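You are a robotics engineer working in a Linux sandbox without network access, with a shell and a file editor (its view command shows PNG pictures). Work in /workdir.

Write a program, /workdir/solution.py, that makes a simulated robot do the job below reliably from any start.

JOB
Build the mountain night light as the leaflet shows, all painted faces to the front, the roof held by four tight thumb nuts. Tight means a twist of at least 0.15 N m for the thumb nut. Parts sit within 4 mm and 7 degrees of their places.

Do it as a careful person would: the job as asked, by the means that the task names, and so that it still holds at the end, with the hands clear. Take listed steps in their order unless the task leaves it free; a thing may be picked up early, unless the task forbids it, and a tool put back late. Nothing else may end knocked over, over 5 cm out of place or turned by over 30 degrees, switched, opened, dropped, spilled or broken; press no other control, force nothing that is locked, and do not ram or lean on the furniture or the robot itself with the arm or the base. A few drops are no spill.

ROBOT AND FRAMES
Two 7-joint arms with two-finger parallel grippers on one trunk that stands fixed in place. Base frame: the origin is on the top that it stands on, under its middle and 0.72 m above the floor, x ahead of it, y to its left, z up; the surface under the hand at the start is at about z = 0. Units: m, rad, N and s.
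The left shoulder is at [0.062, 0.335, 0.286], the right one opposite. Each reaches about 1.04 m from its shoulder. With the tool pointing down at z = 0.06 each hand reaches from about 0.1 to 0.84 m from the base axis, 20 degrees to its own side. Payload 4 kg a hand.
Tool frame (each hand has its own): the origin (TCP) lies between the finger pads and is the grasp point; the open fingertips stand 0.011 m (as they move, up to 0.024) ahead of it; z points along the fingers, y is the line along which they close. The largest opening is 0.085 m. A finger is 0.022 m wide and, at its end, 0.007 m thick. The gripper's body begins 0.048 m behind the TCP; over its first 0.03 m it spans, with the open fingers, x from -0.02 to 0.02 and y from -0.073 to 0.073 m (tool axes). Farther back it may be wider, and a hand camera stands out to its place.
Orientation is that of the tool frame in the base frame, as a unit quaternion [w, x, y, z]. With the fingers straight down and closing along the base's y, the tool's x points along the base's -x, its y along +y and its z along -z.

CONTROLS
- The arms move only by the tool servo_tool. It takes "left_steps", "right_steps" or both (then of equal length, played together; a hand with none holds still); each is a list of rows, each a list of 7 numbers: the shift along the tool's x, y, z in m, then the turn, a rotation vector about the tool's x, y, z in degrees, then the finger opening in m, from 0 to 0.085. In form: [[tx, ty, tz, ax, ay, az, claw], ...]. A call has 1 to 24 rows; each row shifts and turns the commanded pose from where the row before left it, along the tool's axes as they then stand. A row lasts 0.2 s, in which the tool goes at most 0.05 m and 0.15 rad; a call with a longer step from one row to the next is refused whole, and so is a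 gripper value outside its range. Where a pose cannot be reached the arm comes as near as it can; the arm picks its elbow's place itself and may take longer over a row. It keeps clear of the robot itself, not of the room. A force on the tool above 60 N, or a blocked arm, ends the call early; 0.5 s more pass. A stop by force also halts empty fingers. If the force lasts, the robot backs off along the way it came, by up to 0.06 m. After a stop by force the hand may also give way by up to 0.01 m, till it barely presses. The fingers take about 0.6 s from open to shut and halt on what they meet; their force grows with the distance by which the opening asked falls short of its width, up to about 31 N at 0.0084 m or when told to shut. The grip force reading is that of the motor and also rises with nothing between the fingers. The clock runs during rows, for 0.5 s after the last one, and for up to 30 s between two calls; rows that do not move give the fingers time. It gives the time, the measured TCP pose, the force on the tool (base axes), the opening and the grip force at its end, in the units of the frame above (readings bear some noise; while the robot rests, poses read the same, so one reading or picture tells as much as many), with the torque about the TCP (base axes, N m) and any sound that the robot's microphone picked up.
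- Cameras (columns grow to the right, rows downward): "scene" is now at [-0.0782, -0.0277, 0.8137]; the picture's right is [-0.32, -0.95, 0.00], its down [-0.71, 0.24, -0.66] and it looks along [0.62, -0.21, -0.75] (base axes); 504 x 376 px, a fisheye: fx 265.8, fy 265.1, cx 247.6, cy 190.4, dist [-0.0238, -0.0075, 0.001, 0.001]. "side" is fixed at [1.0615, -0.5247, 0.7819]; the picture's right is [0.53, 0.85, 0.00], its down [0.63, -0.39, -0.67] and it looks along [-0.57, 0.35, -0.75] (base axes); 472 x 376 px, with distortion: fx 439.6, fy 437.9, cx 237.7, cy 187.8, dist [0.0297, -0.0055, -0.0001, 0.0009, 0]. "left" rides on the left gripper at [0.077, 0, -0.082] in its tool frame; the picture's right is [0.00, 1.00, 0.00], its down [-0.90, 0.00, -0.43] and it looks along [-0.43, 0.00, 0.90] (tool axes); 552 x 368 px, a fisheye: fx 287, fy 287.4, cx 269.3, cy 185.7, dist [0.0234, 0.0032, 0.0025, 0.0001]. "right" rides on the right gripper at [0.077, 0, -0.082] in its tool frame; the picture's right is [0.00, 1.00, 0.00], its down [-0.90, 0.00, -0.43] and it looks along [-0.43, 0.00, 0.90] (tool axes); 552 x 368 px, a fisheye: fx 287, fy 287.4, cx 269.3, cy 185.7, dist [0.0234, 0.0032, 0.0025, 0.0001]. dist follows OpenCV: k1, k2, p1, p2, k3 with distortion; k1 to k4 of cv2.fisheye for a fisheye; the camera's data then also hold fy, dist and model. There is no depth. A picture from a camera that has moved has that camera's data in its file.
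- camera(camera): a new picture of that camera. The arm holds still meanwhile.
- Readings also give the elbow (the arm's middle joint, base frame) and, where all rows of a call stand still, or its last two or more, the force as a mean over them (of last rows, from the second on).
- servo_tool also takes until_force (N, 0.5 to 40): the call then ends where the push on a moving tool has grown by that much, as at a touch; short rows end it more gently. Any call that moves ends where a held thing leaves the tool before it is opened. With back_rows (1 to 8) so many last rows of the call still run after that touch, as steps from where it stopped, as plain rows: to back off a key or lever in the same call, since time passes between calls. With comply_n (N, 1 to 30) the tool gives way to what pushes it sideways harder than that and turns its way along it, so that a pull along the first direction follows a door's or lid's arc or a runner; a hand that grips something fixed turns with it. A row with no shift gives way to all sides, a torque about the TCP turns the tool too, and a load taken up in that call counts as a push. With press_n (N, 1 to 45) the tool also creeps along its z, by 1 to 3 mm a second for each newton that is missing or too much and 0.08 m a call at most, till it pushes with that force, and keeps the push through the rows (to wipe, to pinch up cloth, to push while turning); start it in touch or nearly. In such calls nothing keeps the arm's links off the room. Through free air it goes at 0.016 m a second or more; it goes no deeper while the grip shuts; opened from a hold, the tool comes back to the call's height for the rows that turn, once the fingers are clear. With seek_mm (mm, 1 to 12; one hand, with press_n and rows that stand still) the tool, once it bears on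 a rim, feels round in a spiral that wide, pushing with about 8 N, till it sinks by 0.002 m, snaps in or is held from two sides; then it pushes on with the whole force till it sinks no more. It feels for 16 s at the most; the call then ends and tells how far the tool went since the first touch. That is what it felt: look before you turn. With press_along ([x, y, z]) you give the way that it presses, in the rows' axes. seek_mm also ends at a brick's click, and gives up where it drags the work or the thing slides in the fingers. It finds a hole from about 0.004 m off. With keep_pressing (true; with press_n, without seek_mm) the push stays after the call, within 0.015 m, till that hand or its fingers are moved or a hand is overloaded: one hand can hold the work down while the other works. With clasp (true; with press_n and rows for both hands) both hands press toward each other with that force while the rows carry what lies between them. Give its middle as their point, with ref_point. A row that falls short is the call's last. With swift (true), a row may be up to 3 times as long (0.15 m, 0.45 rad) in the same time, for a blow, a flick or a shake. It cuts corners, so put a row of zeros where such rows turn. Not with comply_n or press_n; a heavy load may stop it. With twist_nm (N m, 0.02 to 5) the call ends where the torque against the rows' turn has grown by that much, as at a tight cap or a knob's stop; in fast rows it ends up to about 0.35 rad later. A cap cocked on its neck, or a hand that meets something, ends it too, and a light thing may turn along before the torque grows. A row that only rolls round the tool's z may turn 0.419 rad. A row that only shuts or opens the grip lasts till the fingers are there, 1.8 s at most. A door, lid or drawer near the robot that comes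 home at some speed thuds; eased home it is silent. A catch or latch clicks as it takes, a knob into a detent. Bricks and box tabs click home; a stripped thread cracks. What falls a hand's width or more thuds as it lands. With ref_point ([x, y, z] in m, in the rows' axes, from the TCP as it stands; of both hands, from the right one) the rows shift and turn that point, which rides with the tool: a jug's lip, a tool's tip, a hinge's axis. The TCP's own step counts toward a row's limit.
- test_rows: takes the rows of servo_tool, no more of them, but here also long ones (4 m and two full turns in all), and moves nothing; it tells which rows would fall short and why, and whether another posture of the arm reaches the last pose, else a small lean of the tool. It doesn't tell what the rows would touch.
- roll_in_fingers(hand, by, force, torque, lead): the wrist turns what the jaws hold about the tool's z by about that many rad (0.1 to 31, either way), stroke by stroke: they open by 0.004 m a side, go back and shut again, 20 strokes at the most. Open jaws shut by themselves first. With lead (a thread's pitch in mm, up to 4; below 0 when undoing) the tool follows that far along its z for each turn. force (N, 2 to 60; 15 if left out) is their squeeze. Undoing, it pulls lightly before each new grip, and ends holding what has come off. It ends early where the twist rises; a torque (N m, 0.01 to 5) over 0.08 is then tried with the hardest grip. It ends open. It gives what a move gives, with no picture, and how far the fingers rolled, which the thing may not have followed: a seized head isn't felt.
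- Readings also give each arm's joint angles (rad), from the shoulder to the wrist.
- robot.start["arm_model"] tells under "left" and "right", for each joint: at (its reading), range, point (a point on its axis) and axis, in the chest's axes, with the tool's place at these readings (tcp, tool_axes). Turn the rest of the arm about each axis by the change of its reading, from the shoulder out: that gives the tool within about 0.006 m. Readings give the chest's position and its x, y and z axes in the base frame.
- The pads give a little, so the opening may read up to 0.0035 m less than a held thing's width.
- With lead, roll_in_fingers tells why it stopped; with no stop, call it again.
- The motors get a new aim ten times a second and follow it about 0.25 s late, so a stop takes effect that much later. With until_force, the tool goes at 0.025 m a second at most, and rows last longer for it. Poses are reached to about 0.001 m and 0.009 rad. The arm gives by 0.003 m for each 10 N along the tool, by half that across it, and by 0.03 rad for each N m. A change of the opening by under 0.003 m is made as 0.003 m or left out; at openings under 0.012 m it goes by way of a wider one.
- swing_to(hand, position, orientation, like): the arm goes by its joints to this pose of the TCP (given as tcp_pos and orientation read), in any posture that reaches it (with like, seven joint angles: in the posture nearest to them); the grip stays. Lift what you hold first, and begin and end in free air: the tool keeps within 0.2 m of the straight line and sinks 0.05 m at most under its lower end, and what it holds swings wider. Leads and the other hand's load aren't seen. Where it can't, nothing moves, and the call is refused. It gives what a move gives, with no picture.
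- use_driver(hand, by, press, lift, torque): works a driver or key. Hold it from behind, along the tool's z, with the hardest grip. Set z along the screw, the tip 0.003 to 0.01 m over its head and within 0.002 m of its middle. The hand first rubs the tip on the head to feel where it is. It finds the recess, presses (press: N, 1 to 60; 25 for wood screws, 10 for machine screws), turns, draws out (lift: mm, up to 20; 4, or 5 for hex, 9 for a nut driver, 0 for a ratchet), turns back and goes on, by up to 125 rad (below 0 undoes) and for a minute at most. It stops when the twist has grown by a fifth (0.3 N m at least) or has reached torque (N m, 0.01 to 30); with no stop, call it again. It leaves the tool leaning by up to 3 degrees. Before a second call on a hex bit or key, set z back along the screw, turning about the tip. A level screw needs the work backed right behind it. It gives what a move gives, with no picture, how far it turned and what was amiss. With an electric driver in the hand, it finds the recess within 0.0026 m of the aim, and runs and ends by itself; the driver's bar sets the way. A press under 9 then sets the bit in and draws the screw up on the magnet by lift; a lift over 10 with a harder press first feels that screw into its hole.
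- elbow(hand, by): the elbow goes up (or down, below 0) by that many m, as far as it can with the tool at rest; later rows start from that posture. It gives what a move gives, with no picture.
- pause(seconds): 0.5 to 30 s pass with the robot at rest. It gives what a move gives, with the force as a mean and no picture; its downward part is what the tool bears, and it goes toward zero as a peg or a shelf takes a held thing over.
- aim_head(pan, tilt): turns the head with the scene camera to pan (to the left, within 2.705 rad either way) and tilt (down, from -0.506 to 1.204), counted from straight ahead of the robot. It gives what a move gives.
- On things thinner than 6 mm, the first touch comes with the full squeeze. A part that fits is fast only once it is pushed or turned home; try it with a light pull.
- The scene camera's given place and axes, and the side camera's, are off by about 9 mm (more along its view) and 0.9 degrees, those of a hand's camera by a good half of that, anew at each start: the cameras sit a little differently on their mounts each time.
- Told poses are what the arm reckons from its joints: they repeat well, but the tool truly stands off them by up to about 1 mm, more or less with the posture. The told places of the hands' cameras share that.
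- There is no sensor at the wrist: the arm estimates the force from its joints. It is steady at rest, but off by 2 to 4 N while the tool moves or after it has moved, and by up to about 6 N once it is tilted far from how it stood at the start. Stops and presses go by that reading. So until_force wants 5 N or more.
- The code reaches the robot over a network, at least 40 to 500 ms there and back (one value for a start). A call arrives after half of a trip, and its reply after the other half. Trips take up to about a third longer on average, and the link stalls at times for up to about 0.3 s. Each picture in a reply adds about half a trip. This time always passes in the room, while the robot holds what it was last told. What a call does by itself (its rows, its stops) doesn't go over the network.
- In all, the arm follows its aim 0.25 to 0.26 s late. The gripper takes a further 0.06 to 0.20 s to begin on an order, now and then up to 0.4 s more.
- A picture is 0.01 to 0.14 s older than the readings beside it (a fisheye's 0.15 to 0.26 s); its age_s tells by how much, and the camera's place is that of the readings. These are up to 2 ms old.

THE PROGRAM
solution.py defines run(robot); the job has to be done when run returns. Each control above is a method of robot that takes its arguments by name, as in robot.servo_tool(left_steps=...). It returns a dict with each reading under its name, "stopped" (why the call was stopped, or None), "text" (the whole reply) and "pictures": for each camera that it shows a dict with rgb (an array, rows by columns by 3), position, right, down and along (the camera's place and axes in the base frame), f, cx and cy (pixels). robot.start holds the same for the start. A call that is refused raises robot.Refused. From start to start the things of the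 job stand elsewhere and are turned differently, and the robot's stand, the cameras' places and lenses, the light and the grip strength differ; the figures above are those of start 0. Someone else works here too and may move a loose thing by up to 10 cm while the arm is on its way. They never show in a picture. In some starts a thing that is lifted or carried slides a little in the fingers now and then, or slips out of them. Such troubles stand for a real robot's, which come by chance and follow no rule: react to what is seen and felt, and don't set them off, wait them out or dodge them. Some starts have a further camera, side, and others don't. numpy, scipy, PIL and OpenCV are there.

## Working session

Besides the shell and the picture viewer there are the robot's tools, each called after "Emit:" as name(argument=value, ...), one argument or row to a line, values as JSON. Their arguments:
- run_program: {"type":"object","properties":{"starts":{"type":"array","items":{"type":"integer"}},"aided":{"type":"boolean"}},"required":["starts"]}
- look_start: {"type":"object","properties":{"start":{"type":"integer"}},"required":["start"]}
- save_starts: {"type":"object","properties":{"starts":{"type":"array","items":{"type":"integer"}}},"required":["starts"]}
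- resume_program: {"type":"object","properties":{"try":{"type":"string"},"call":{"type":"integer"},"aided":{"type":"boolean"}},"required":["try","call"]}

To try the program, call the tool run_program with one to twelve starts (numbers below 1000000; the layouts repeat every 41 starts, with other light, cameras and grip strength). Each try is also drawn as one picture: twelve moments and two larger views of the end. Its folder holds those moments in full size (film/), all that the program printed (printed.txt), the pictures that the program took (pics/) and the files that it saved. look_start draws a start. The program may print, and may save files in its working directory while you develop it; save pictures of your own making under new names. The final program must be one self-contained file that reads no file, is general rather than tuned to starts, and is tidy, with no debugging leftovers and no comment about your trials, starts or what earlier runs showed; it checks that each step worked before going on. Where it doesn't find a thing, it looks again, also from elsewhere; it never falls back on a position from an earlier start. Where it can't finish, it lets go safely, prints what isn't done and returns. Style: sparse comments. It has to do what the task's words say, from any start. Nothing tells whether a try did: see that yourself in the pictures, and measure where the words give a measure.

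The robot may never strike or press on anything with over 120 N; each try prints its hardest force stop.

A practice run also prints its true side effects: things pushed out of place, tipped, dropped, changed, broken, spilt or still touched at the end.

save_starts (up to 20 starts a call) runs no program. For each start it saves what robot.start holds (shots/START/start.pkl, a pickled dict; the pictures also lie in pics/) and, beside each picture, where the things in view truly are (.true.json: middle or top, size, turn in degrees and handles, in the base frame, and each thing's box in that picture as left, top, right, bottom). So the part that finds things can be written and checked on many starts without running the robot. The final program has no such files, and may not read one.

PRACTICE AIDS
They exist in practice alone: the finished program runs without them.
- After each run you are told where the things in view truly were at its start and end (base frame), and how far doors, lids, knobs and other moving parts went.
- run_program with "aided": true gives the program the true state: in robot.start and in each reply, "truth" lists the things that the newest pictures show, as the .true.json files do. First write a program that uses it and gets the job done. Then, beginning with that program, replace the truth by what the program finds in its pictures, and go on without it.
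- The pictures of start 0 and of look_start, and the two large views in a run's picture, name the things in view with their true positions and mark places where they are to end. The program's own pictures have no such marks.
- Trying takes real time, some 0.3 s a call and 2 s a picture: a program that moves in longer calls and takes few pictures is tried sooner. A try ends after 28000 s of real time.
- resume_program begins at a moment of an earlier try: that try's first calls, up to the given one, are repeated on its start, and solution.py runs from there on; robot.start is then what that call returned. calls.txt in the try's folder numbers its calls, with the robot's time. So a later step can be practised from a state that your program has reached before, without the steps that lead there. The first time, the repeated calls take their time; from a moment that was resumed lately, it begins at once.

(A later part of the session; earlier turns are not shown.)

```bash
cd /workdir && cat src/10_core.py src/20_vision.py
```

```text
"""Builds the mountain night light in the leaflet's order."""
import cv2
import numpy as np
from scipy.ndimage import map_coordinates, maximum_filter
from scipy.optimize import least_squares
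from scipy.spatial.transform import Rotation

MM = 0.001


class Trouble(Exception):
    """A step did not work."""


class Dropped(Trouble):
    """A part has left the fingers."""


class Pose:
    def __init__(self, p=(0, 0, 0), R=None):
        self.p = np.array(p, float)
        self.R = np.eye(3) if R is None else np.array(R, float)

    def __mul__(self, other):
        return Pose(self.p + self.R @ other.p, self.R @ other.R)

    def __call__(self, points):
        return np.asarray(points, float) @ self.R.T + self.p

    def inv(self):
        return Pose(-self.R.T @ self.p, self.R.T)

    def raised(self, millimetres):
        return Pose(self.p + [0, 0, millimetres * MM], self.R)

    def at_height(self, z):
        return Pose([self.p[0], self.p[1], z], self.R)

    @property
    def yaw(self):
        return float(np.degrees(np.arctan2(self.R[1, 0], self.R[0, 0])))


def rotvec(R):
    return Rotation.from_matrix(R).as_rotvec()


def place(x=0.0, y=0.0, z=0.0, yaw=0.0, pitch=0.0, roll=0.0):
    """A pose from millimetres and degrees."""
    R = Rotation.from_euler("ZYX", [yaw, pitch, roll], degrees=True).as_matrix()
    return Pose(np.array([x, y, z]) * MM, R)


def nudge(v):
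    """A small motion: three shifts in millimetres and a rotation vector in degrees."""
    return Pose(np.array(v[:3]) * MM, Rotation.from_rotvec(v[3:], degrees=True).as_matrix())


def apart(a, b):
    """The distance in millimetres and the angle in degrees between two poses."""
    return np.linalg.norm(a.p - b.p) / MM, np.degrees(np.linalg.norm(rotvec(a.R.T @ b.R)))


def wrap(angle, period=360.0):
    return (angle + period / 2) % period - period / 2


DOWN = place(roll=180)
TIP = 24.3
WRIST = np.array([0, 0, -0.3095])
NEAREST, FARTHEST = 0.26, 0.72
LENS = Pose([0.077, 0, -0.082], np.array([[0, 1, 0], [-0.9026, 0, -0.4304], [-0.4304, 0, 0.9026]]).T)


class Arm:
    """One arm. Rows are relative to the commanded pose, so that pose is tracked as `aim`."""

    def __init__(self, robot, side):
        self.robot, self.side = robot, side
        model = robot.start["arm_model"][side]
        self.shoulder = np.add(robot.start["chest position"], model["point"][1])
        self.sense = np.sign(np.dot(model["axis"][6], model["tool_axes"][2]))
        self.read(robot.start)
        self.aim, self.claw = self.pose, 0.085
        self.mount = None
        self.holding = None

    def read(self, reply):
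        get = lambda name: reply[f"{self.side}_{name}"]
        w, x, y, z = get("orientation")
        self.pose = Pose(get("tcp_pos"), Rotation.from_quat([x, y, z, w]).as_matrix())
        self.force = np.array(get("wrist_force"))
        self.twist, self.squeeze = get("torque")[2], get("grasp_force")
        self.joints = np.array(get("joint angles"))
        self.width = get("gripper_width") / MM
        self.reply = reply
        return reply

    def heed(self, shift=0.5, turn=0.2):
        """Draws the aim toward the measured pose, which scatters round the commanded one."""
        off = Rotation.from_rotvec(turn * rotvec(self.aim.R.T @ self.pose.R))
        self.aim = Pose(self.aim.p + shift * (self.pose.p - self.aim.p), self.aim.R @ off.as_matrix())

    def strain(self, pose):
        """By how many millimetres a pose lies outside the arm's easy reach."""
        span = np.linalg.norm(pose(WRIST) - self.shoulder)
        return max(NEAREST - span, span - FARTHEST, 0.0) / MM

    def within_reach(self, pose):
        way = pose(WRIST) - self.shoulder
        span = np.clip(np.linalg.norm(way), NEAREST, FARTHEST)
        stretch = np.sqrt(span ** 2 - way[2] ** 2) / np.hypot(*way[:2]) - 1
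        return Pose(pose.p + way * [stretch, stretch, 0], pose.R)

    def turn_to(self, goal):
        """The turn about the vertical to a goal, the way round that the wrist allows, and the wrist's angle there."""
        here, there = (np.degrees(np.arctan2(*(pose(WRIST) - self.shoulder)[1::-1])) for pose in (self.aim, goal))
        turn = wrap(goal.yaw - self.aim.yaw)
        joint = np.degrees(self.joints[6]) - self.sense * (turn - wrap(there - here))
        return turn + self.sense * (joint - wrap(joint)), wrap(joint)

    def rows_to(self, goal, step=40.0, turn=8.0):
        start = self.aim
        spin = rotvec(start.R.T @ goal.R)
        distance, angle = apart(start, goal)
        n = max(1, int(np.ceil(max(distance / step, angle / turn) - 1e-6)))
        rows = []
        for i in range(n):
            R = start.R @ Rotation.from_rotvec(spin * i / n).as_matrix()
            rows.append([*(R.T @ (goal.p - start.p) / n), *np.degrees(spin / n), self.claw])
        self.aim = goal
        return rows

    def rows_round(self, angle, sink=0.0, step=23.0):
        """Rows that roll the tool clockwise about its own axis while it sinks by some millimetres."""
        n = int(np.ceil(abs(angle) / step))
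        self.aim = self.aim * place(z=sink, yaw=angle)
        return [[0, 0, sink * MM / n, 0, 0, angle / n, self.claw]] * n

    def rows_still(self, opening, count=1):
        self.claw = opening * MM
        return [[0, 0, 0, 0, 0, 0, self.claw]] * count

    def send(self, rows, **options):
        """Plays rows and tells whether the touch or twist that was asked for ended them."""
        stopped = ""
        for i in range(0, len(rows), 24):
            steps = [[float(v) for v in row] for row in rows[i:i + 24]]
            reply = self.read(self.robot.servo_tool(**{f"{self.side}_steps": steps}, **options))
            stopped = reply["stopped"] or ("a pose is out of reach" if "out of reach" in reply["text"] else "")
            if stopped:
                self.heed(1.0, 0.0 if "as was asked" in stopped else 1.0)
                break
        if self.holding and self.width < self.holding - 2.5:
            self.holding = None
            raise Dropped("it slipped out of the fingers")
        if stopped and "asked" not in stopped:
            raise Trouble(stopped)
        return bool(stopped)

    def move(self, *goals, step=40.0, turn=8.0):
        self.send([row for goal in goals for row in self.rows_to(goal, step, turn)])
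        self.heed()

    def feel(self, goal, force, step=1.0):
        """Goes toward a pose and tells whether the tool met something."""
        return self.send(self.rows_to(goal, step), until_force=force)

    def travel(self, goal, height):
        """Rises to `height` millimetres, crosses over to a pose and comes down to it."""
        start = self.within_reach(self.aim.at_height(max(height * MM, self.aim.p[2])))
        end = self.within_reach(goal.at_height(max(height * MM, goal.p[2])))
        turn = self.turn_to(end)[0]
        lean = rotvec((place(yaw=turn).R @ start.R).T @ end.R)
        way = [Pose(start.p + (end.p - start.p) * s,
                    place(yaw=turn * s).R @ start.R @ Rotation.from_rotvec(lean * s).as_matrix())
               for s in np.linspace(0, 1, 2 + int(abs(turn) / 90))]
        way = [self.aim, *way, goal]
        self.move(*[b for a, b in zip(way, way[1:]) if max(apart(a, b)) > 0.01] or [goal])

    def jaws(self, opening):
        self.holding = None
        self.send(self.rows_still(opening, 3))

    def look(self):
        self.read(self.robot.pause(seconds=0.5))
        self.heed(0.5, 0.3)
        picture = self.robot.camera(camera=self.side)["pictures"][self.side]
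        return Shot(picture, self.mount or Pose(), self.pose, self.width)


WARM = (1.0, 0.0, -0.6)
LIGHT = (0.5, 0.4, 0.1)
BLUE = (0.0, 0.2, 0.8)


def unit(v):
    return v / np.maximum(np.linalg.norm(v, axis=-1, keepdims=True), 1e-12)


class Box:
    """Something that hides what lies behind it; its corners are in millimetres."""

    def __init__(self, pose, low, high):
        self.pose, self.low, self.high = pose, np.array(low) * MM, np.array(high) * MM

    def hides(self, eye, points):
        back = self.pose.inv()
        start = back(eye)
        way = back(points) - start
        way[abs(way) < 1e-12] = 1e-12
        a, b = (self.low - start) / way, (self.high - start) / way
        enter, leave = np.minimum(a, b).max(1), np.maximum(a, b).min(1)
        return (enter < leave) & (enter < 1) & (leave > 0)


class Shot:
    """A picture from a hand camera, whose true place differs from the told one by `mount`."""

    def __init__(self, picture, mount, tool, opening):
        axes = Rotation.from_matrix(np.array([picture["right"], picture["down"], picture["along"]]).T)
        self.told = Pose(picture["position"], axes.as_matrix())
        self.eye = self.told * mount
        self.tool = tool
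        self.rgb = np.asarray(picture["rgb"], np.float32)
        self.focal = np.array([picture["f"], picture.get("fy", picture["f"])])
        self.centre = np.array([picture["cx"], picture["cy"]])
        self.dist = np.array(picture.get("dist", np.zeros(4)), float)
        self.opening = opening
        self.channels = {}
        self.blockers = self.fingers()

    def fingers(self):
        half = self.opening / 2
        tip = 11.0 + 57.15 * (np.sqrt(1 - ((half - 5.7) / 57.15) ** 2) - 0.762)
        boxes = [Box(self.tool, (-22, -76, -80), (22, 76, -40))]
        for side in (self.tool, self.tool * place(yaw=180)):
            boxes += [Box(side, (-12.5, half - 1, tip - 40), (12.5, half + 15, tip + 1.5)),
                      Box(side, (-21, half - 1, -60), (21, half + 34, tip - 36)),
                      Box(side, (-15, half + 20, -60), (15, 76, tip - 46))]
        return boxes

    def channel(self, mix):
        if mix not in self.channels:
            self.channels[mix] = self.rgb @ np.array(mix, np.float32)
        return self.channels[mix]

    def project(self, points, eye=None):
        eye = eye or self.eye
        q = (points - eye.p) @ eye.R
        r = np.hypot(q[..., 0], q[..., 1])
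        theta = np.arctan2(r, q[..., 2])
        t, k = theta * theta, self.dist
        scale = theta * (1 + t * (k[0] + t * (k[1] + t * (k[2] + t * k[3])))) / np.maximum(r, 1e-12)
        return q[..., :2] * scale[..., None] * self.focal + self.centre

    def sees(self, points, blockers=()):
        uv = self.project(points)
        height, width = self.rgb.shape[:2]
        ok = (uv > 4).all(1) & (uv < [width - 5, height - 5]).all(1)
        for box in [*self.blockers, *blockers]:
            ok &= ~box.hides(self.eye.p, points)
        return ok

    def sample(self, mix, uv):
        return map_coordinates(self.channel(mix), [uv[..., 1], uv[..., 0]], order=1, mode="nearest")

    def colours(self, points):
        uv = self.project(points)
        return np.stack([self.sample(tuple(row), uv) for row in np.eye(3)], -1)


class Edges:
    """Points on a thing's edges, with the direction along each edge and the one in which `mix` grows."""

    def __init__(self, mix, points, along, up, reach):
        self.mix, self.points, self.along, self.up, self.reach = mix, points, along, up, reach


def rectangle(mix, x, y, z, length, width, dark=False, spacing=2.0, margin=1.3):
    points, along, up = [], [], []
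    for normal, depth, span in (((1, 0), length, width), ((-1, 0), length, width),
                                ((0, 1), width, length), ((0, -1), width, length)):
        n = np.array([*normal, 0.0])
        t = np.array([-n[1], n[0], 0.0])
        count = max(2, int((span - 2 * margin) / spacing))
        for s in np.linspace(margin - span / 2, span / 2 - margin, count):
            points.append(np.array([x, y, z]) + n * depth / 2 + t * s)
            along.append(t)
            up.append(n if dark else -n)
    return Edges(mix, np.array(points) * MM, np.array(along), np.array(up), min(length, width))


def circle(mix, x, y, z, diameter, dark=False, count=24):
    a = np.arange(count) * 2 * np.pi / count
    n = np.c_[np.cos(a), np.sin(a), 0 * a]
    points = np.array([x, y, z]) + n * diameter / 2
    return Edges(mix, points * MM, np.c_[-n[:, 1], n[:, 0], 0 * a], n if dark else -n, diameter)


class Match:
    """Where the edges of a model were found in one shot."""

    def __init__(self, shot, model, pose, reach, blockers=(), contrast=9.0):
        self.shot = shot
        parts = []
        for index, edges in enumerate(model):
            world = pose(edges.points)
            seen = shot.sees(world, blockers)
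            if not seen.any():
                continue
            world = world[seen]
            uv = shot.project(world)
            along = unit(shot.project(world + edges.along[seen] @ pose.R.T * 1e-4) - uv)
            up = shot.project(world + edges.up[seen] @ pose.R.T * 1e-4) - uv
            normal = np.c_[along[:, 1], -along[:, 0]]
            normal *= np.sign((normal * up).sum(1))[:, None]
            steps = np.arange(-reach - 1.25, reach + 1.3, 0.25)
            line = uv[:, None] + normal[:, None] * steps[None, :, None]
            profile = sum(shot.sample(edges.mix, line + d * along[:, None]) for d in (-0.7, 0.0, 0.7)) / 3
            rise, offsets = profile[:, 6:] - profile[:, :-6], steps[3:-3]
            peak = (rise * np.exp(-0.5 * (offsets / (1.2 * reach)) ** 2)).argmax(1).clip(2, len(offsets) - 3)
            row = np.arange(len(peak))
            for _ in range(2):
                peak = (peak + np.sign(rise[row, peak + 1] - rise[row, peak - 1]).astype(int)
                        * (np.maximum(rise[row, peak + 1], rise[row, peak - 1]) > rise[row, peak])
                        ).clip(2, len(offsets) - 3)
            a, b, c = rise[row, peak - 2], rise[row, peak], rise[row, peak + 2]
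            offset = offsets[peak] + 0.5 * np.clip(0.5 * (a - c) / np.minimum(a - 2 * b + c, -1e-6), -1, 1)
            found = (b > contrast) & (abs(offset) < reach - 0.1)
            parts.append((edges.points[seen], uv + normal * offset[:, None], normal, found, np.full(len(uv), index)))
        if not parts:
            parts = [(np.zeros((0, 3)), np.zeros((0, 2)), np.zeros((0, 2)), np.zeros(0, bool), np.zeros(0, int))]
        points, uv, normal, found, group = (np.concatenate(column) for column in zip(*parts))
        self.expected = np.bincount(group, minlength=len(model))
        self.points, self.uv, self.normal, self.group = points[found], uv[found], normal[found], group[found]

    def errors(self, pose, eye=None):
        return ((self.shot.project(pose(self.points), eye) - self.uv) * self.normal).sum(1)


class Fit:
    """The pose that lays a model on its edges. `freedom` is the doubt about each of nudge()'s six numbers."""

    def __init__(self, shots, model, guess, freedom, blockers=(), reaches=(4, 2.5, 1.8)):
        free = np.flatnonzero(freedom)
        doubt = np.array(freedom, float)[free]
        x = np.zeros(len(free) + len(model))

        def pose_of(x):
            v = np.zeros(6)
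            v[free] = x[:len(free)]
            return guess * nudge(v)

        def errors(x):
            pose = pose_of(x)
            return np.concatenate([m.errors(pose) - x[len(free):][m.group] for m in matches])

        for reach in reaches:
            matches = [Match(shot, model, pose_of(x), reach, blockers) for shot in shots]
            for _ in range(3):
                e = errors(x)
                weight = 1 / (1 + (e / (0.25 * reach)) ** 2) / 0.4 ** 2
                slope = np.array([(errors(x + d) - e) / 0.01 for d in np.eye(len(x))[:len(free)] * 0.01]).T
                groups = np.concatenate([m.group for m in matches])
                J = np.c_[slope.reshape(len(e), len(free)), -np.eye(len(model))[groups]]
                prior = np.r_[doubt, np.full(len(model), 0.15)] ** -2.0
                normal = J.T @ (J * weight[:, None]) + np.diag(prior)
                x = x - np.linalg.solve(normal, J.T @ (weight * e) + prior * x)
        self.pose, self.matches = pose_of(x), matches
        self.spread = np.zeros(6)
        self.spread[free] = np.sqrt(np.diag(np.linalg.inv(normal)))[:len(free)]
        self.good = np.bincount(groups[abs(errors(x)) < 0.8], minlength=len(model))
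        self.expected = sum(m.expected for m in matches)
        self.share = self.good.sum() / max(self.expected.sum(), 1)


def candidates(shots, model, around, radius, yaws, count=3, blockers=(), cell=1.5):
    """The best upright poses of a model within `radius` mm of `around`, by the slopes of its level edges."""
    size = max(np.linalg.norm(edges.points[:, :2], axis=1).max() for edges in model) / MM
    border = int(size / cell) + 3
    half = int(radius / cell) + border
    ticks = np.arange(-half, half + 1) * cell * MM
    x, y = np.meshgrid(ticks, ticks)
    layers = {}
    for edges in model:
        layers.setdefault((edges.mix, round(edges.points[0, 2], 4)), []).append(edges)
    slopes = {}
    for mix, z in layers:
        points = around(np.c_[x.ravel(), y.ravel(), np.full(x.size, z)])
        total, seen = np.zeros((2, *x.shape), np.float32), np.zeros(x.shape, np.float32)
        for shot in shots:
            visible = shot.sees(points, blockers).reshape(x.shape)
            flat = cv2.GaussianBlur(shot.sample(mix, shot.project(points)).reshape(x.shape), (0, 0), 0.7)
            slope = np.array([cv2.Sobel(flat, cv2.CV_32F, 1, 0), cv2.Sobel(flat, cv2.CV_32F, 0, 1)]) / 8
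            total += slope / (np.hypot(*slope) + 5.0) * visible
            seen += visible
        slopes[mix, z] = total / np.maximum(seen, max(1.0, len(shots) / 2))
    scores = []
    for yaw in yaws:
        R = place(yaw=yaw).R
        score = 0
        for key, group in layers.items():
            spot = np.rint(np.concatenate([e.points for e in group]) @ R.T / (cell * MM)).astype(int) + border
            up = np.concatenate([e.up for e in group]) @ R.T
            for axis in (0, 1):
                kernel = np.zeros((2 * border + 1,) * 2, np.float32)
                np.add.at(kernel, (spot[:, 1], spot[:, 0]), up[:, axis])
                score = score + cv2.matchTemplate(slopes[key][axis], kernel, cv2.TM_CCORR)
        scores.append(score / sum(len(edges.points) for edges in model))
    best, which = np.max(scores, 0), np.argmax(scores, 0)
    peaks = np.argwhere(best == maximum_filter(best, size=int(8 / cell) * 2 + 1))
    peaks = sorted(peaks, key=lambda ij: -best[ij[0], ij[1]])[:count]
    middle = half - border
    return [(best[i, j], around * place((j - middle) * cell, (i - middle) * cell, 0, yaws[which[i, j]]))
            for i, j in peaks]


def calibrate(shots, model, guesses, height):
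    """Finds the camera's place on its mount and the model's pose from shots taken with the wrist turned."""
    start = place(*guesses[0].p[:2] / MM, height, guesses[0].yaw)
    doubt = np.r_[6, 6, 6, 0.6, 0.6, 0.6, 50, 50, 0.5, 10, 0.5, np.tile([0.3] * 3 + [0.05] * 3, len(shots))]

    def unpack(x):
        mount = nudge(x[:6])
        eyes = [shot.told * mount * nudge(v) for shot, v in zip(shots, x[11:].reshape(-1, 6))]
        return mount, start * place(*x[6:10]), eyes

    def residuals(x):
        _, pose, eyes = unpack(x)
        return np.concatenate([(m.errors(pose, eye) - x[10]) / 0.4 for m, eye in zip(matches, eyes)] + [x / doubt])

    matches = [Match(shot, model, guess, 2.0) for shot, guess in zip(shots, guesses)]
    x = least_squares(residuals, np.zeros(len(doubt)), x_scale=doubt, max_nfev=6).x
    for _ in range(2):
        _, pose, eyes = unpack(x)
        for shot, eye in zip(shots, eyes):
            shot.eye = eye
        matches = [Match(shot, model, pose, 1.8) for shot in shots]
        x = least_squares(residuals, x, x_scale=doubt, loss="soft_l1", max_nfev=8).x
    mount, pose, _ = unpack(x)
    for shot in shots:
        shot.eye = shot.told * mount
    return mount, pose, float(np.median(abs(residuals(x)))) * 0.4
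```

```bash
cd /workdir && cat src/30_kit.py src/40_job.py
```

```text
# The kit, in millimetres. Each thing's frame has x along its length, y to the back and z up.
MAT_TOP, RACK_TOP, BASE_TOP = 8.0, 20.0, 34.0
TAB, SHEET = 12.0, 4.0
ROD_TOP = 116.0
PILLAR, NUT, ROOF = 100.0, 14.0, 5.0
RODS = [(-78, 58), (78, 58), (-78, -58), (78, -58)]
SLOTS = {"title plate": (0, -60, 50, 3.6), "pine": (-42, -39, 11, 3.6), "tent": (0, -39, 16, 3.6),
         "cabin": (40, -39, 20, 3.6), "forest": (0, -18, 62, 3.6), "hill": (0, 2, 74, 3.6),
         "mountain": (0, 22, 86, 3.6), "light bar": (0, 40.5, 90.5, 15.4), "sky": (0, 59, 98, 3.6),
         "left screen": (-78, 0, 3.6, 56), "right screen": (78, 0, 3.6, 56)}


def base_model(filled=(), rim=True):
    slots = [rectangle(LIGHT, x, y, 0, a, b, dark=True) for name, (x, y, a, b) in SLOTS.items() if name not in filled]
    return slots + ([rectangle(WARM, 0, 0, 0, 180, 140, spacing=3.0, margin=4.0)] if rim else [])


def roof_model(z=0.0):
    return [rectangle(WARM, 0, 0, z, 180, 140, spacing=3.0, margin=4.0),
            rectangle(LIGHT, 0, 0, z + 22, 70, 14, margin=3.0)]


class Thing:
    """Something that is found by the edges on its top. It looks the same after a turn of `symmetry` degrees."""

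    def __init__(self, name, model, top, symmetry, pose=None):
        self.name, self.model, self.top, self.symmetry, self.pose = name, model, top, symmetry, pose
        self.load = {}

    def blockers(self, pose):
        return [Box(pose * place_, low, high) for place_, low, high in self.load.values()]


def grip(x=0.0, z=0.0, lean=0.0, yaw=0.0):
    """The tool's pose on a part, with the fingertips at x, z. A positive lean raises the camera."""
    return place(x, 0, z, yaw, -lean) * DOWN * place(z=-TIP)


LEANS = (0, 4, -4, 8, -8, 12, -12, 16, 20)


def grips(x, z, leans=LEANS, yaws=(0, 180)):
    return [grip(x, z, lean, yaw) for yaw in yaws for lean in leans]


class Sheet:
    """A part with a tab. Its frame lies in the middle of its shoulder."""

    def __init__(self, name, rack, stall, outline, holds):
        self.name, self.rack, self.stall = name, rack, place(*stall)
        self.outline, self.holds = np.array(outline, float), holds
        x, y, length, width = SLOTS[name]
        self.slot = place(x, y, yaw=0 if length > width else 90)
        half, self.height = self.outline.max(0)
        self.box = (-half, -SHEET, -TAB), (half, SHEET, self.height)


SCREEN = [(-45, 98), (45, 98)]
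SHEETS = {sheet.name: sheet for sheet in (
    Sheet("title plate", "panel rack", (0, -113), [(-50, 16), (50, 16)],
          [grip(side * x, z, lean, yaw) for side, yaw in ((1, 0), (-1, 180))
           for x, z, lean in ((18, 5.5, 13), (26, 6, 16), (32, 6, 18), (38, 6.5, 22))]),
    Sheet("pine", "figure rack", (-60, 0), [(-9, 10), (0, 42), (9, 10)], grips(0, 18, (-4, 4, -6, 6))),
    Sheet("tent", "figure rack", (-2, 0), [(-14, 4), (0, 30), (14, 4)], grips(0, 14, (4, -4))),
    Sheet("cabin", "figure rack", (58, 0), [(-12, 19), (0, 31), (12, 19)], grips(0, 16, (6, -6, 8, -8))),
    Sheet("forest", "panel rack", (0, -76), [(-64, 16), (-62, 16), (-51, 46), (-41, 16), (-31, 38), (-23, 16),
                                             (41, 16), (50, 42), (59, 16), (64, 16)],
          grips(-21, 6, (0, 4, -4)) + [grip(-22 - lean / 5, 7 + lean / 10, lean, 180) for lean in (8, 12, 16, 20, 24)]),
    Sheet("hill", "panel rack", (0, -39), [(-64, 24), (-42, 38), (-16, 30), (30, 56), (64, 30)], grips(15, 30)),
    Sheet("mountain", "panel rack", (0, -2), [(-64, 45), (-26, 80), (4, 53), (25, 63), (64, 35)], grips(-24, 58)),
    Sheet("sky", "panel rack", (0, 35), [(-64, 98), (64, 98)], grips(0, 72)),
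    Sheet("left screen", "panel rack", (0, 74), SCREEN, grips(0, 72)),
    Sheet("right screen", "panel rack", (0, 113), SCREEN, grips(0, 72)))}


def new_things():
    holes = [circle(WARM, x, y, 0, 7.2, dark=True, count=12) for x, y in RODS]
    lights = [circle(BLUE, x, 0, 0, 6, dark=True, count=10) for x in (-34, -17, 0, 17, 34)]
    things = {thing.name: thing for thing in (
        Thing("base", base_model(), BASE_TOP, 360),
        Thing("panel rack", [rectangle(WARM, 0, 0, 0, 130.5, 256, spacing=3.0, margin=3.0)], RACK_TOP, 180),
        Thing("figure rack", [rectangle(WARM, 0, 0, 0, 164, 28, margin=2.0)], RACK_TOP, 180),
        Thing("light bar", [rectangle(BLUE, 0, 0, 0, 89.5, 15, margin=2.5), *lights], MAT_TOP + 26, 180),
        Thing("pillar", [circle(LIGHT, 0, 0, 0, 7.0, dark=True, count=16), circle(WARM, 0, 0, 0, 16)],
              MAT_TOP + PILLAR, 0),
        Thing("roof", roof_model() + holes, RACK_TOP + ROOF, 180),
        Thing("nut", [circle(WARM, 0, 0, 0, 6.8, dark=True, count=16), circle(WARM, 0, 0, 0, 22.4, count=32)],
              MAT_TOP + NUT, 0))}
    for sheet in SHEETS.values():
        things[sheet.rack].load[sheet.name] = (sheet.stall, *sheet.box)
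    return things


HAND = (((-20, -44, -80), (20, 44, -14)), ((-14, -67, -95), (14, 67, -45)), ((-38, -40, -250), (38, 40, -90)),
        ((37, -19, -135), (97, 19, -80)), ((-56, -25, -135), (-37, 25, -80)))


def gap(tool, points):
    """The least distance in millimetres between some points and the hand behind its fingers."""
    points = tool.inv()(points) / MM
    return min(np.linalg.norm(points - np.clip(points, low, high), axis=1).min() for low, high in HAND)


def post(x, y, top, radius):
    """Points on an upright cylinder."""
    return np.array([(x + radius * np.cos(a), y + radius * np.sin(a), z)
                     for a in np.arange(8) * np.pi / 4 for z in np.arange(top, 20, -8.0)]) * MM


TRAVEL = 200.0
STROKE = 200.0
SIGHT = Pose(LENS.p).inv()
PECKS = [(0, 0), (0, 0), (0.7, 0), (-0.7, 0), (0, 0.7), (0, -0.7), (0.7, 0.7), (-0.7, -0.7), (0.7, -0.7), (-0.7, 0.7),
         (1.5, 0), (-1.5, 0)]


class Builder:
    def __init__(self, robot):
        self.robot = robot
        self.things = new_things()
        self.base = self.things["base"]
        self.arm, self.idle = Arm(robot, "right"), Arm(robot, "left")
        self.held = None
        self.survey = []
        self.spots = {}
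        self.free = None
        self.posts = [post(*rod, ROD_TOP, 3) for rod in RODS]

    # Looking

    def park(self, arm):
        arm.travel(Pose([0.3, 0.56 * np.sign(arm.shoulder[1]), 0.4], arm.aim.R), 400)

    def look_at(self, spot, height, leans=LEANS):
        """A picture from `height` millimetres over a spot, with the hand heading as the spot does."""
        poses = [spot * place(z=height, pitch=-lean) * DOWN * SIGHT for lean in leans]
        pose = min((pose.at_height(max(pose.p[2], TRAVEL * MM)) for pose in poses), key=self.arm.strain)
        self.arm.travel(self.arm.within_reach(pose), TRAVEL)
        return self.arm.look()

    def find_base(self):
        for x, y, yaw in ((480, -100, 0), (420, -250, 0), (420, 20, 30), (340, -100, 0), (600, -120, 0)):
            spot = place(x, y, BASE_TOP, yaw)
            shot = self.look_at(spot, 400, (15, 20, 25))
            for _, guess in candidates([shot], self.base.model, spot, 220, np.arange(0, 360, 3.0)):
                fit = Fit([shot], self.base.model, guess, (4, 4, 6, 1, 1, 3))
                if fit.share > 0.7 and fit.expected.sum() > 400:
                    self.base.pose = place(*fit.pose.p[:2] / MM, BASE_TOP, fit.pose.yaw)
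                    return
        raise Trouble("the base is not in sight")

    def calibrate(self):
        middle = self.base.pose.yaw + self.arm.sense * self.arm.turn_to(self.base.pose * DOWN)[1]
        shots, guesses = [], []
        for yaw, lean, swing, height in ((0, 0, -14, 290), (-90, 10, -10, 250), (-45, -12, -30, 250),
                                         (45, 20, 10, 250), (90, 10, -10, 250)):
            spot = place(*self.base.pose.p / MM, middle + yaw)
            shot = self.look_at(spot * place(-height * np.tan(np.radians(swing))), height, (lean,))
            for _, guess in candidates([shot], self.base.model, self.base.pose, 130, np.arange(-45, 46, 3.0), 1):
                fit = Fit([shot], self.base.model, guess, (4, 4, 6, 1, 1, 3))
                if fit.share > 0.6:
                    shots.append(shot)
                    guesses.append(fit.pose)
        if len(shots) < 4:
            raise Trouble("the base was seen too seldom to place the camera")
        mount, pose, error = calibrate(shots, self.base.model, guesses, BASE_TOP)
        log("calibrated", self.arm.side, len(shots), error, show(mount), show(pose))
        if error > 0.25:
            raise Trouble("the pictures of the base disagree")
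        self.arm.mount, self.base.pose = mount, pose

    def prepare(self):
        self.park(self.idle)
        self.find_base()
        corners = [self.base.pose * place(x, y) * grip() for x in (-260, 300) for y in (-130, 110)]
        if sum(map(self.idle.strain, corners)) < sum(map(self.arm.strain, corners)):
            self.park(self.arm)
            self.arm, self.idle = self.idle, self.arm
            self.arm.travel(self.arm.within_reach((self.base.pose * DOWN).at_height(0.36)), 360)
        self.calibrate()

    def look_round(self, turn):
        """Pictures of the whole mat, from other places at each turn."""
        x, y = ((0, -20), (-40, -90), (40, 50))[turn % 3]
        self.survey = [self.look_at(self.base.pose * place(along + x, y), 330, (15, 20, 25))
                       for along in (-210, -30, 130, 270)]
        self.spots = {}

    def sighted(self, fit, share):
        return fit.share > share and fit.expected.sum() > 24 and (fit.good >= 0.6 * share * fit.expected).all()

    def search(self, thing):
        """The places where the survey seems to show a thing, the likeliest first."""
        yaws = np.arange(-thing.symmetry / 2, thing.symmetry / 2, 3.0) if thing.symmetry else [0.0]
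        around, found = self.base.pose.at_height(thing.top * MM), []
        for score, guess in candidates(self.survey, thing.model, around, 420, yaws, 3 if thing.symmetry else 10):
            fit = Fit(self.survey, thing.model, guess, (3, 3, 0, 0, 0, 3 * bool(thing.symmetry)), thing.blockers(guess))
            x, y, _ = (self.base.pose.inv() * fit.pose).p / MM
            log("  search", thing.name, score, show(self.base.pose.inv() * fit.pose), fit.share, fit.good, fit.expected)
            if self.sighted(fit, 0.55) and (abs(x) > 95 or abs(y) > 75):
                alike = not thing.symmetry and fit.share > 0.82
                found.append(((-1, np.hypot(x, y)) if alike else (-fit.share, 0), fit.pose))
        return [pose for _, pose in sorted(found, key=lambda entry: entry[0])]

    def refit(self, thing, shot, share=0.6):
        """Corrects a thing's pose by a picture and tells whether the thing is there."""
        blockers = thing.blockers(thing.pose)
        if self.held:
            blockers.append(Box(shot.tool * self.held[0].inv(), *self.held[1]))
        fit = Fit([shot], thing.model, thing.pose, (2, 2, 0.3, 0, 0, 1.0 * bool(thing.symmetry)), blockers)
        log("  refit", thing.name, show(thing.pose.inv() * fit.pose), fit.share, fit.expected.sum(), fit.spread)
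        if fit.share < share or fit.expected.sum() < 30:
            return False
        shift, turn = apart(thing.pose, fit.pose)
        if thing is self.base and shift < 1.0 and turn < 0.5:
            fit = Fit([shot], thing.model, thing.pose, (0.12, 0.12, 0.1, 0, 0, 0.03), blockers, (2.5, 1.8))
        thing.pose = fit.pose
        return bool(thing.symmetry) or self.sighted(fit, share)

    def locate(self, thing, over=Pose(), height=270):
        """Finds a thing with a look from straight above, and looks round for it if it is not where expected."""
        for turn in range(4):
            if thing.pose is not None and self.refit(thing, self.look_at(thing.pose * over, height)):
                return
            if thing.name not in self.spots and self.survey:
                self.spots[thing.name] = self.search(thing)
            while self.spots.get(thing.name):
                thing.pose = self.spots[thing.name].pop(0)
                if self.refit(thing, self.look_at(thing.pose * over, height)):
                    return
            thing.pose = None
            if turn < 3:
                self.look_round(turn)
        raise Trouble(f"the {thing.name} is not in sight")

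    def find_base_again(self):
        shot = self.look_at(self.base.pose * place(30), 420)
        last = self.base.pose
        for _, self.base.pose in candidates([shot], self.base.model, last, 130, np.arange(-45, 46, 3.0)):
            if self.refit(self.base, shot, 0.5):
                return
        self.base.pose = last
        raise Trouble("the base is not in sight")

    def watch_base(self, look):
        """Corrects the base's pose by the picture that `look` takes of it, wherever it now stands."""
        if not self.refit(self.base, look()):
            self.find_base_again()
            if not self.refit(self.base, look(), 0.5):
                raise Trouble("the base is not clearly seen")

    # Handling

    def choose(self, holds, *poses):
        """The grip with which the arm reaches a part's poses most easily and keeps clear of what is built."""
        arm, points = self.arm, self.base.pose(np.vstack(self.posts))

        def cost(hold):
            tools = [pose * hold for pose in poses]
            twist = max(abs(arm.turn_to(tool)[1]) for tool in tools)
            room = min(gap(tool, points) for tool in tools)
            return max(map(arm.strain, tools)) + 3 * max(0.0, 6 - room) + 100 * (room < 1) + max(0.0, twist - 160) / 10

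        hold = min(holds, key=cost)
        log("  chose", show(hold), cost(hold))
        if cost(hold) > 60:
            raise Trouble("the hand cannot get at it")
        return hold

    def take(self, source, hold, box, width, opening, clear):
        """Grips a part, lifts it free and gives the tool's pose on it."""
        arm, pose = self.arm, source * hold
        arm.claw = opening * MM
        arm.travel(pose.raised(clear + 8), TRAVEL)
        arm.move(pose.raised(clear))
        if arm.feel(pose, 9, step=5):
            raise Trouble("the fingers met something")
        arm.jaws(0)
        log("  gripped", show(pose.inv() * arm.pose), arm.width, arm.reply[f"{arm.side}_grasp_force"], arm.force)
        if abs(arm.width - width) > 1.5:
            arm.jaws(opening)
            raise Trouble("the fingers did not close on it")
        arm.holding = arm.width
        arm.heed()
        x, _, z = (source.inv() * arm.pose).p - hold.p
        tilt = rotvec(hold.R.T @ source.R.T @ arm.pose.R)[1]
        hold = Pose(hold.p + [x, 0, z], hold.R) * place(pitch=np.degrees(tilt))
        self.held = hold, box
        log("  reference", arm.look() and "")
        arm.move(arm.aim.raised(24), step=8)
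        return hold

    def let_go(self, opening, rise):
        self.arm.jaws(opening)
        self.held = None
        self.arm.move(self.arm.aim.raised(rise), step=10)

    def height_over(self, seat):
        return (self.arm.pose.p[2] - seat.p[2]) / MM

    def bring(self, seat, hold, hang, depth):
        """Carries the held part over its seat on the base and gives the tool's pose with the part home."""
        arm = self.arm
        height = BASE_TOP + ROD_TOP + 15 + hang + hold.p[2] / MM

        def look():
            arm.travel((self.base.pose * seat * hold).at_height(height * MM), height)
            return arm.look()

        self.watch_base(look)
        hover = (self.base.pose * seat * hold).raised(depth + 12)
        if arm.aim.p[2] > hover.p[2] + 20 * MM:
            arm.move(hover, step=20)
            self.refit(self.base, arm.look())
        return self.base.pose * seat * hold

    def enter(self, seat, depth):
        """Lowers the held part past a rim that it would meet `depth` mm over its seat; gives the seat as felt."""
        arm = self.arm
        arm.move(seat.raised(depth + 6), step=5)
        for x, y in PECKS:
            goal = Pose(seat.p + self.base.pose.R @ [x * MM, y * MM, 0], seat.R)
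            arm.move(goal.raised(depth + 2), step=4)
            log("  before", (arm.pose.p - seat.p) / MM @ self.base.pose.R)
            stopped = arm.feel(goal.raised(depth - 6), 5)
            log("  entry", stopped, (arm.pose.p - seat.p) / MM @ self.base.pose.R, show(seat.inv() * arm.pose)[3:], arm.force)
            if self.height_over(seat) < depth - 3:
                return goal
            arm.move(arm.aim.raised(3))
        raise Trouble("it does not go in")

    def set_down(self, seat):
        arm = self.arm
        for force in (6, 9, 12):
            stopped = arm.feel(seat.raised(-3), force)
            log("  home", stopped, (arm.pose.p - seat.p) / MM @ self.base.pose.R, show(seat.inv() * arm.pose)[3:], arm.force)
            if self.height_over(seat) < 1.5:
                return
        raise Trouble("it does not go home")

    def fill(self, name, seat, box):
        self.base.load[name] = (seat, *box)
        self.base.model = base_model(self.base.load)

    def set_sheet(self, name):
        sheet, arm = SHEETS[name], self.arm
        rack = self.things[sheet.rack]
        self.locate(rack, place(45, np.clip(sheet.stall.p[1] / MM, -70, 70)))
        slot = sheet.slot
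        if "screen" in name:
            slot = min((slot, slot * place(yaw=180)), key=lambda s: abs(arm.turn_to(self.base.pose * s * DOWN)[1]))
        hold = self.choose(sheet.holds, rack.pose * sheet.stall, self.base.pose * slot)
        above = sheet.height + TIP - hold.p[2] / MM
        hold = self.take(rack.pose * sheet.stall, hold, sheet.box, SHEET, 14, above + 10)
        del rack.load[name]
        self.set_down(self.enter(self.bring(slot, hold, TAB, TAB), TAB))
        self.let_go(12, above + 10)
        self.fill(name, slot, sheet.box)

    def set_bar(self):
        bar, arm = self.things["light bar"], self.arm
        x, y, _, _ = SLOTS["light bar"]
        slot = place(x, y - 7.7, -0.5, roll=-16) * place(0, 7.5, 26)
        self.locate(bar, place(20))
        hold = self.choose([grip(8, -9, lean) for lean in (8, 12)], bar.pose, self.base.pose * slot)
        hold = self.take(bar.pose, hold, ((-45, -8, -26), (45, 8, 0)), 15, 26, 22)
        self.bring(place(y=25) * slot, hold, 30, 0)
        seat = self.base.pose * slot * hold
        arm.move(seat.raised(9), step=5)
        stopped = arm.feel(seat.raised(-2), 5)
        log("  entry", stopped, (arm.pose.p - seat.p) / MM @ self.base.pose.R, show(seat.inv() * arm.pose)[3:], arm.force)
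        arm.jaws(arm.width + 4)
        self.held = None
        arm.move(arm.aim * place(z=-16), step=3)
        self.fill("light bar", place(x, y), ((-45, -8, 0), (45, 8, 18)))
        arm.move(arm.aim * place(z=-70), step=20)
        self.refit(self.base, self.look_at(self.base.pose * place(40, y), 260))

    def set_pillar(self, rod):
        pillar, arm = self.things["pillar"], self.arm
        seat, box = place(*rod, PILLAR), ((-8, -8, -PILLAR), (8, 8, 0))
        pillar.pose = None
        self.locate(pillar, height=190)
        hold = self.choose(grips(0, -18, yaws=(0,)), pillar.pose, pillar.pose.raised(30), self.base.pose * seat.raised(35))
        hold = self.take(pillar.pose, hold, box, 16, 28, 28)
        goal = self.enter(self.bring(seat, hold, PILLAR, ROD_TOP), ROD_TOP)
        stopped = arm.feel(goal.raised(23), 8, step=5)
        log("  down", stopped, (arm.pose.p - goal.p) / MM @ self.base.pose.R, arm.force)
        self.let_go(26, 20)
        self.fill(rod, seat, box)

    def set_roof(self):
        roof, arm = self.things["roof"], self.arm
        seat = place(z=PILLAR + ROOF)
        self.watch_base(lambda: self.look_at(self.base.pose * place(60), 290))
        self.locate(roof, place(60))
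        hold = self.choose(grips(0, 5, yaws=(0,)), roof.pose, roof.pose.raised(150), self.base.pose * seat.raised(20))
        hold = self.take(roof.pose, hold, ((-90, -70, -ROOF), (90, 70, 0)), 14, 26, 27)
        goal = self.base.pose * seat * hold
        arm.travel(goal.raised(32), goal.p[2] / MM + 32)
        shot = arm.look()
        fit = Fit([shot], roof.model, shot.tool * hold.inv(), (2, 2, 2, 2, 2, 2))
        log("  in hand", show(hold * shot.tool.inv() * fit.pose), fit.share, fit.good, fit.expected, fit.spread)
        self.set_down(self.enter(goal, ROD_TOP - PILLAR))
        self.let_go(26, 30)
        self.base.model, self.base.load = roof_model(PILLAR + ROOF), {}
        self.posts.append(np.array([(x, y, seat.p[2] / MM - z) for x in range(-90, 91, 10)
                                    for y in range(-70, 71, 10) for z in (0, 30, 60)]) * MM)

    def take_nut(self):
        """Takes up a loose nut with the tool along its axis, by way of a nearer spot if it lies too far off."""
        nut, arm = self.things["nut"], self.arm
        box = (-12, -12, -NUT), (12, 12, 0)
        upright = grip(0, 2.5 - NUT)
        nut.pose = None
        self.locate(nut)
        if arm.strain(nut.pose * upright) > 0:
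            heading = np.degrees(np.arctan2(*(nut.pose.p - arm.shoulder)[1::-1]))
            nut.pose = place(*nut.pose.p / MM, heading)
            near = place(*self.free.p / MM, heading)
            hold = self.choose(grips(0, 4.5 - NUT, (8, 12, 16, 20), (0,)), nut.pose)
            hold = self.take(nut.pose, hold, box, 22.7, 36, 20)
            arm.move((near * hold).raised(24))
            arm.move((near * hold).raised(3), step=5)
            self.set_down(near * hold)
            self.let_go(36, 24)
            nut.pose = near
            self.locate(nut)
        self.free = nut.pose
        return self.take(nut.pose, self.choose([upright], nut.pose), box, 22.7, 36, 20)

    def start_nut(self, seat):
        """Sets the held nut on a rod and gives it its first turn."""
        arm = self.arm
        arm.travel(seat.raised(22), TRAVEL)
        arm.move(seat.raised(17), step=5)
        for x, y in self.dev_pecks():
            goal = Pose(seat.p + self.base.pose.R @ [x * MM, y * MM, 0], seat.R)
            arm.move(goal.raised(13), step=4)
            log("  before", (arm.pose.p - seat.p) / MM @ self.base.pose.R, arm.force)
            for force in (5, 8):
                stopped = arm.feel(goal.raised(4), force)
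                log("  nut entry", (x, y), stopped, (arm.pose.p - seat.p) / MM @ self.base.pose.R, arm.force)
            if self.height_over(seat) < 10.0 and np.hypot(x, y) < 2:
                arm.send(arm.rows_round(STROKE, 1.5))
                log("  first turn", (arm.pose.p - seat.p) / MM @ self.base.pose.R, arm.force)
                return goal
            arm.move(goal.raised(13), step=4)
        raise Trouble("the nut does not go on the rod")

    def twists(self, count):
        """The torque against some small turns, by the wrist's reading and by how far the wrist lags."""
        arm, readings = self.arm, []
        for _ in range(count):
            arm.send(arm.rows_round(4, step=2))
            readings.append((arm.twist, wrap(arm.pose.yaw - arm.aim.yaw) / 1.5))
        log("  twists", np.mean(readings, 0), np.array(readings).T.round(2).tolist(), arm.squeeze)
        return np.mean(readings, 1)

    def tighten(self, seat):
        arm = self.arm
        squeeze = 20.5 if arm.squeeze > 33 else 0
        arm.holding, self.held = None, None
        for stroke in range(20):
            rise = (seat.p[2] - arm.aim.p[2]) / MM + 2.5
            arm.send(arm.rows_still(31) + arm.rows_round(-STROKE, -rise) + arm.rows_still(31)
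                     + arm.rows_still(squeeze) + arm.rows_round(STROKE, 0.8))
            log("  stroke", stroke, (arm.pose.p - seat.p) / MM @ self.base.pose.R, arm.force, arm.twist,
                wrap(arm.pose.yaw - arm.aim.yaw) / 1.5, arm.width, arm.squeeze)
            if abs(arm.width - 22.7) > 1.5:
                raise Dropped("the nut is not on its rod")
            if stroke in (1, 4, 6, 8):
                arm.look()
            if stroke >= 10 and stroke % 2 == 0:
                arm.send(arm.rows_still(31) + arm.rows_round(-110))
                free = self.twists(6).mean()
                arm.jaws(0)
                felt = []
                while len(felt) < 12 and not (felt and np.mean(felt[-3:]) > 0.3):
                    felt.extend(self.twists(3) - free)
                arm.send(arm.rows_still(31) + arm.rows_round(110 - 4 * (6 + len(felt))))
                log("  tight?", np.mean(felt), max(np.convolve(felt, [1 / 3] * 3, "valid")))
                if np.mean(felt) > 0.08:
                    return
        raise Trouble("the nut does not come tight")

    def set_nut(self, rod):
        arm, seat = self.arm, place(*rod, PILLAR + ROOF + NUT, STROKE / 2)
        hold = self.take_nut()
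        self.watch_base(lambda: self.look_at(self.base.pose * place(40), 400))
        self.tighten(self.start_nut(self.base.pose * seat * hold))
        self.dev_undo(rod)
        self.let_go(34, 30)
        arm.look()
        self.base.load[rod] = (seat, (-12, -12, -NUT), (12, 12, 0))

    def steps(self):
        yield "prepare", self.prepare
        for name in ("title plate", "pine", "tent", "cabin", "forest", "hill", "mountain"):
            yield name, lambda: self.set_sheet(name)
        yield "light bar", self.set_bar
        for name in ("sky", "left screen", "right screen"):
            yield name, lambda: self.set_sheet(name)
        for i, rod in enumerate(RODS):
            yield f"pillar {i + 1}", lambda: self.set_pillar(rod)
        yield "roof", self.set_roof
        for i, rod in enumerate(RODS):
            yield f"nut {i + 1}", lambda: self.set_nut(rod)
```

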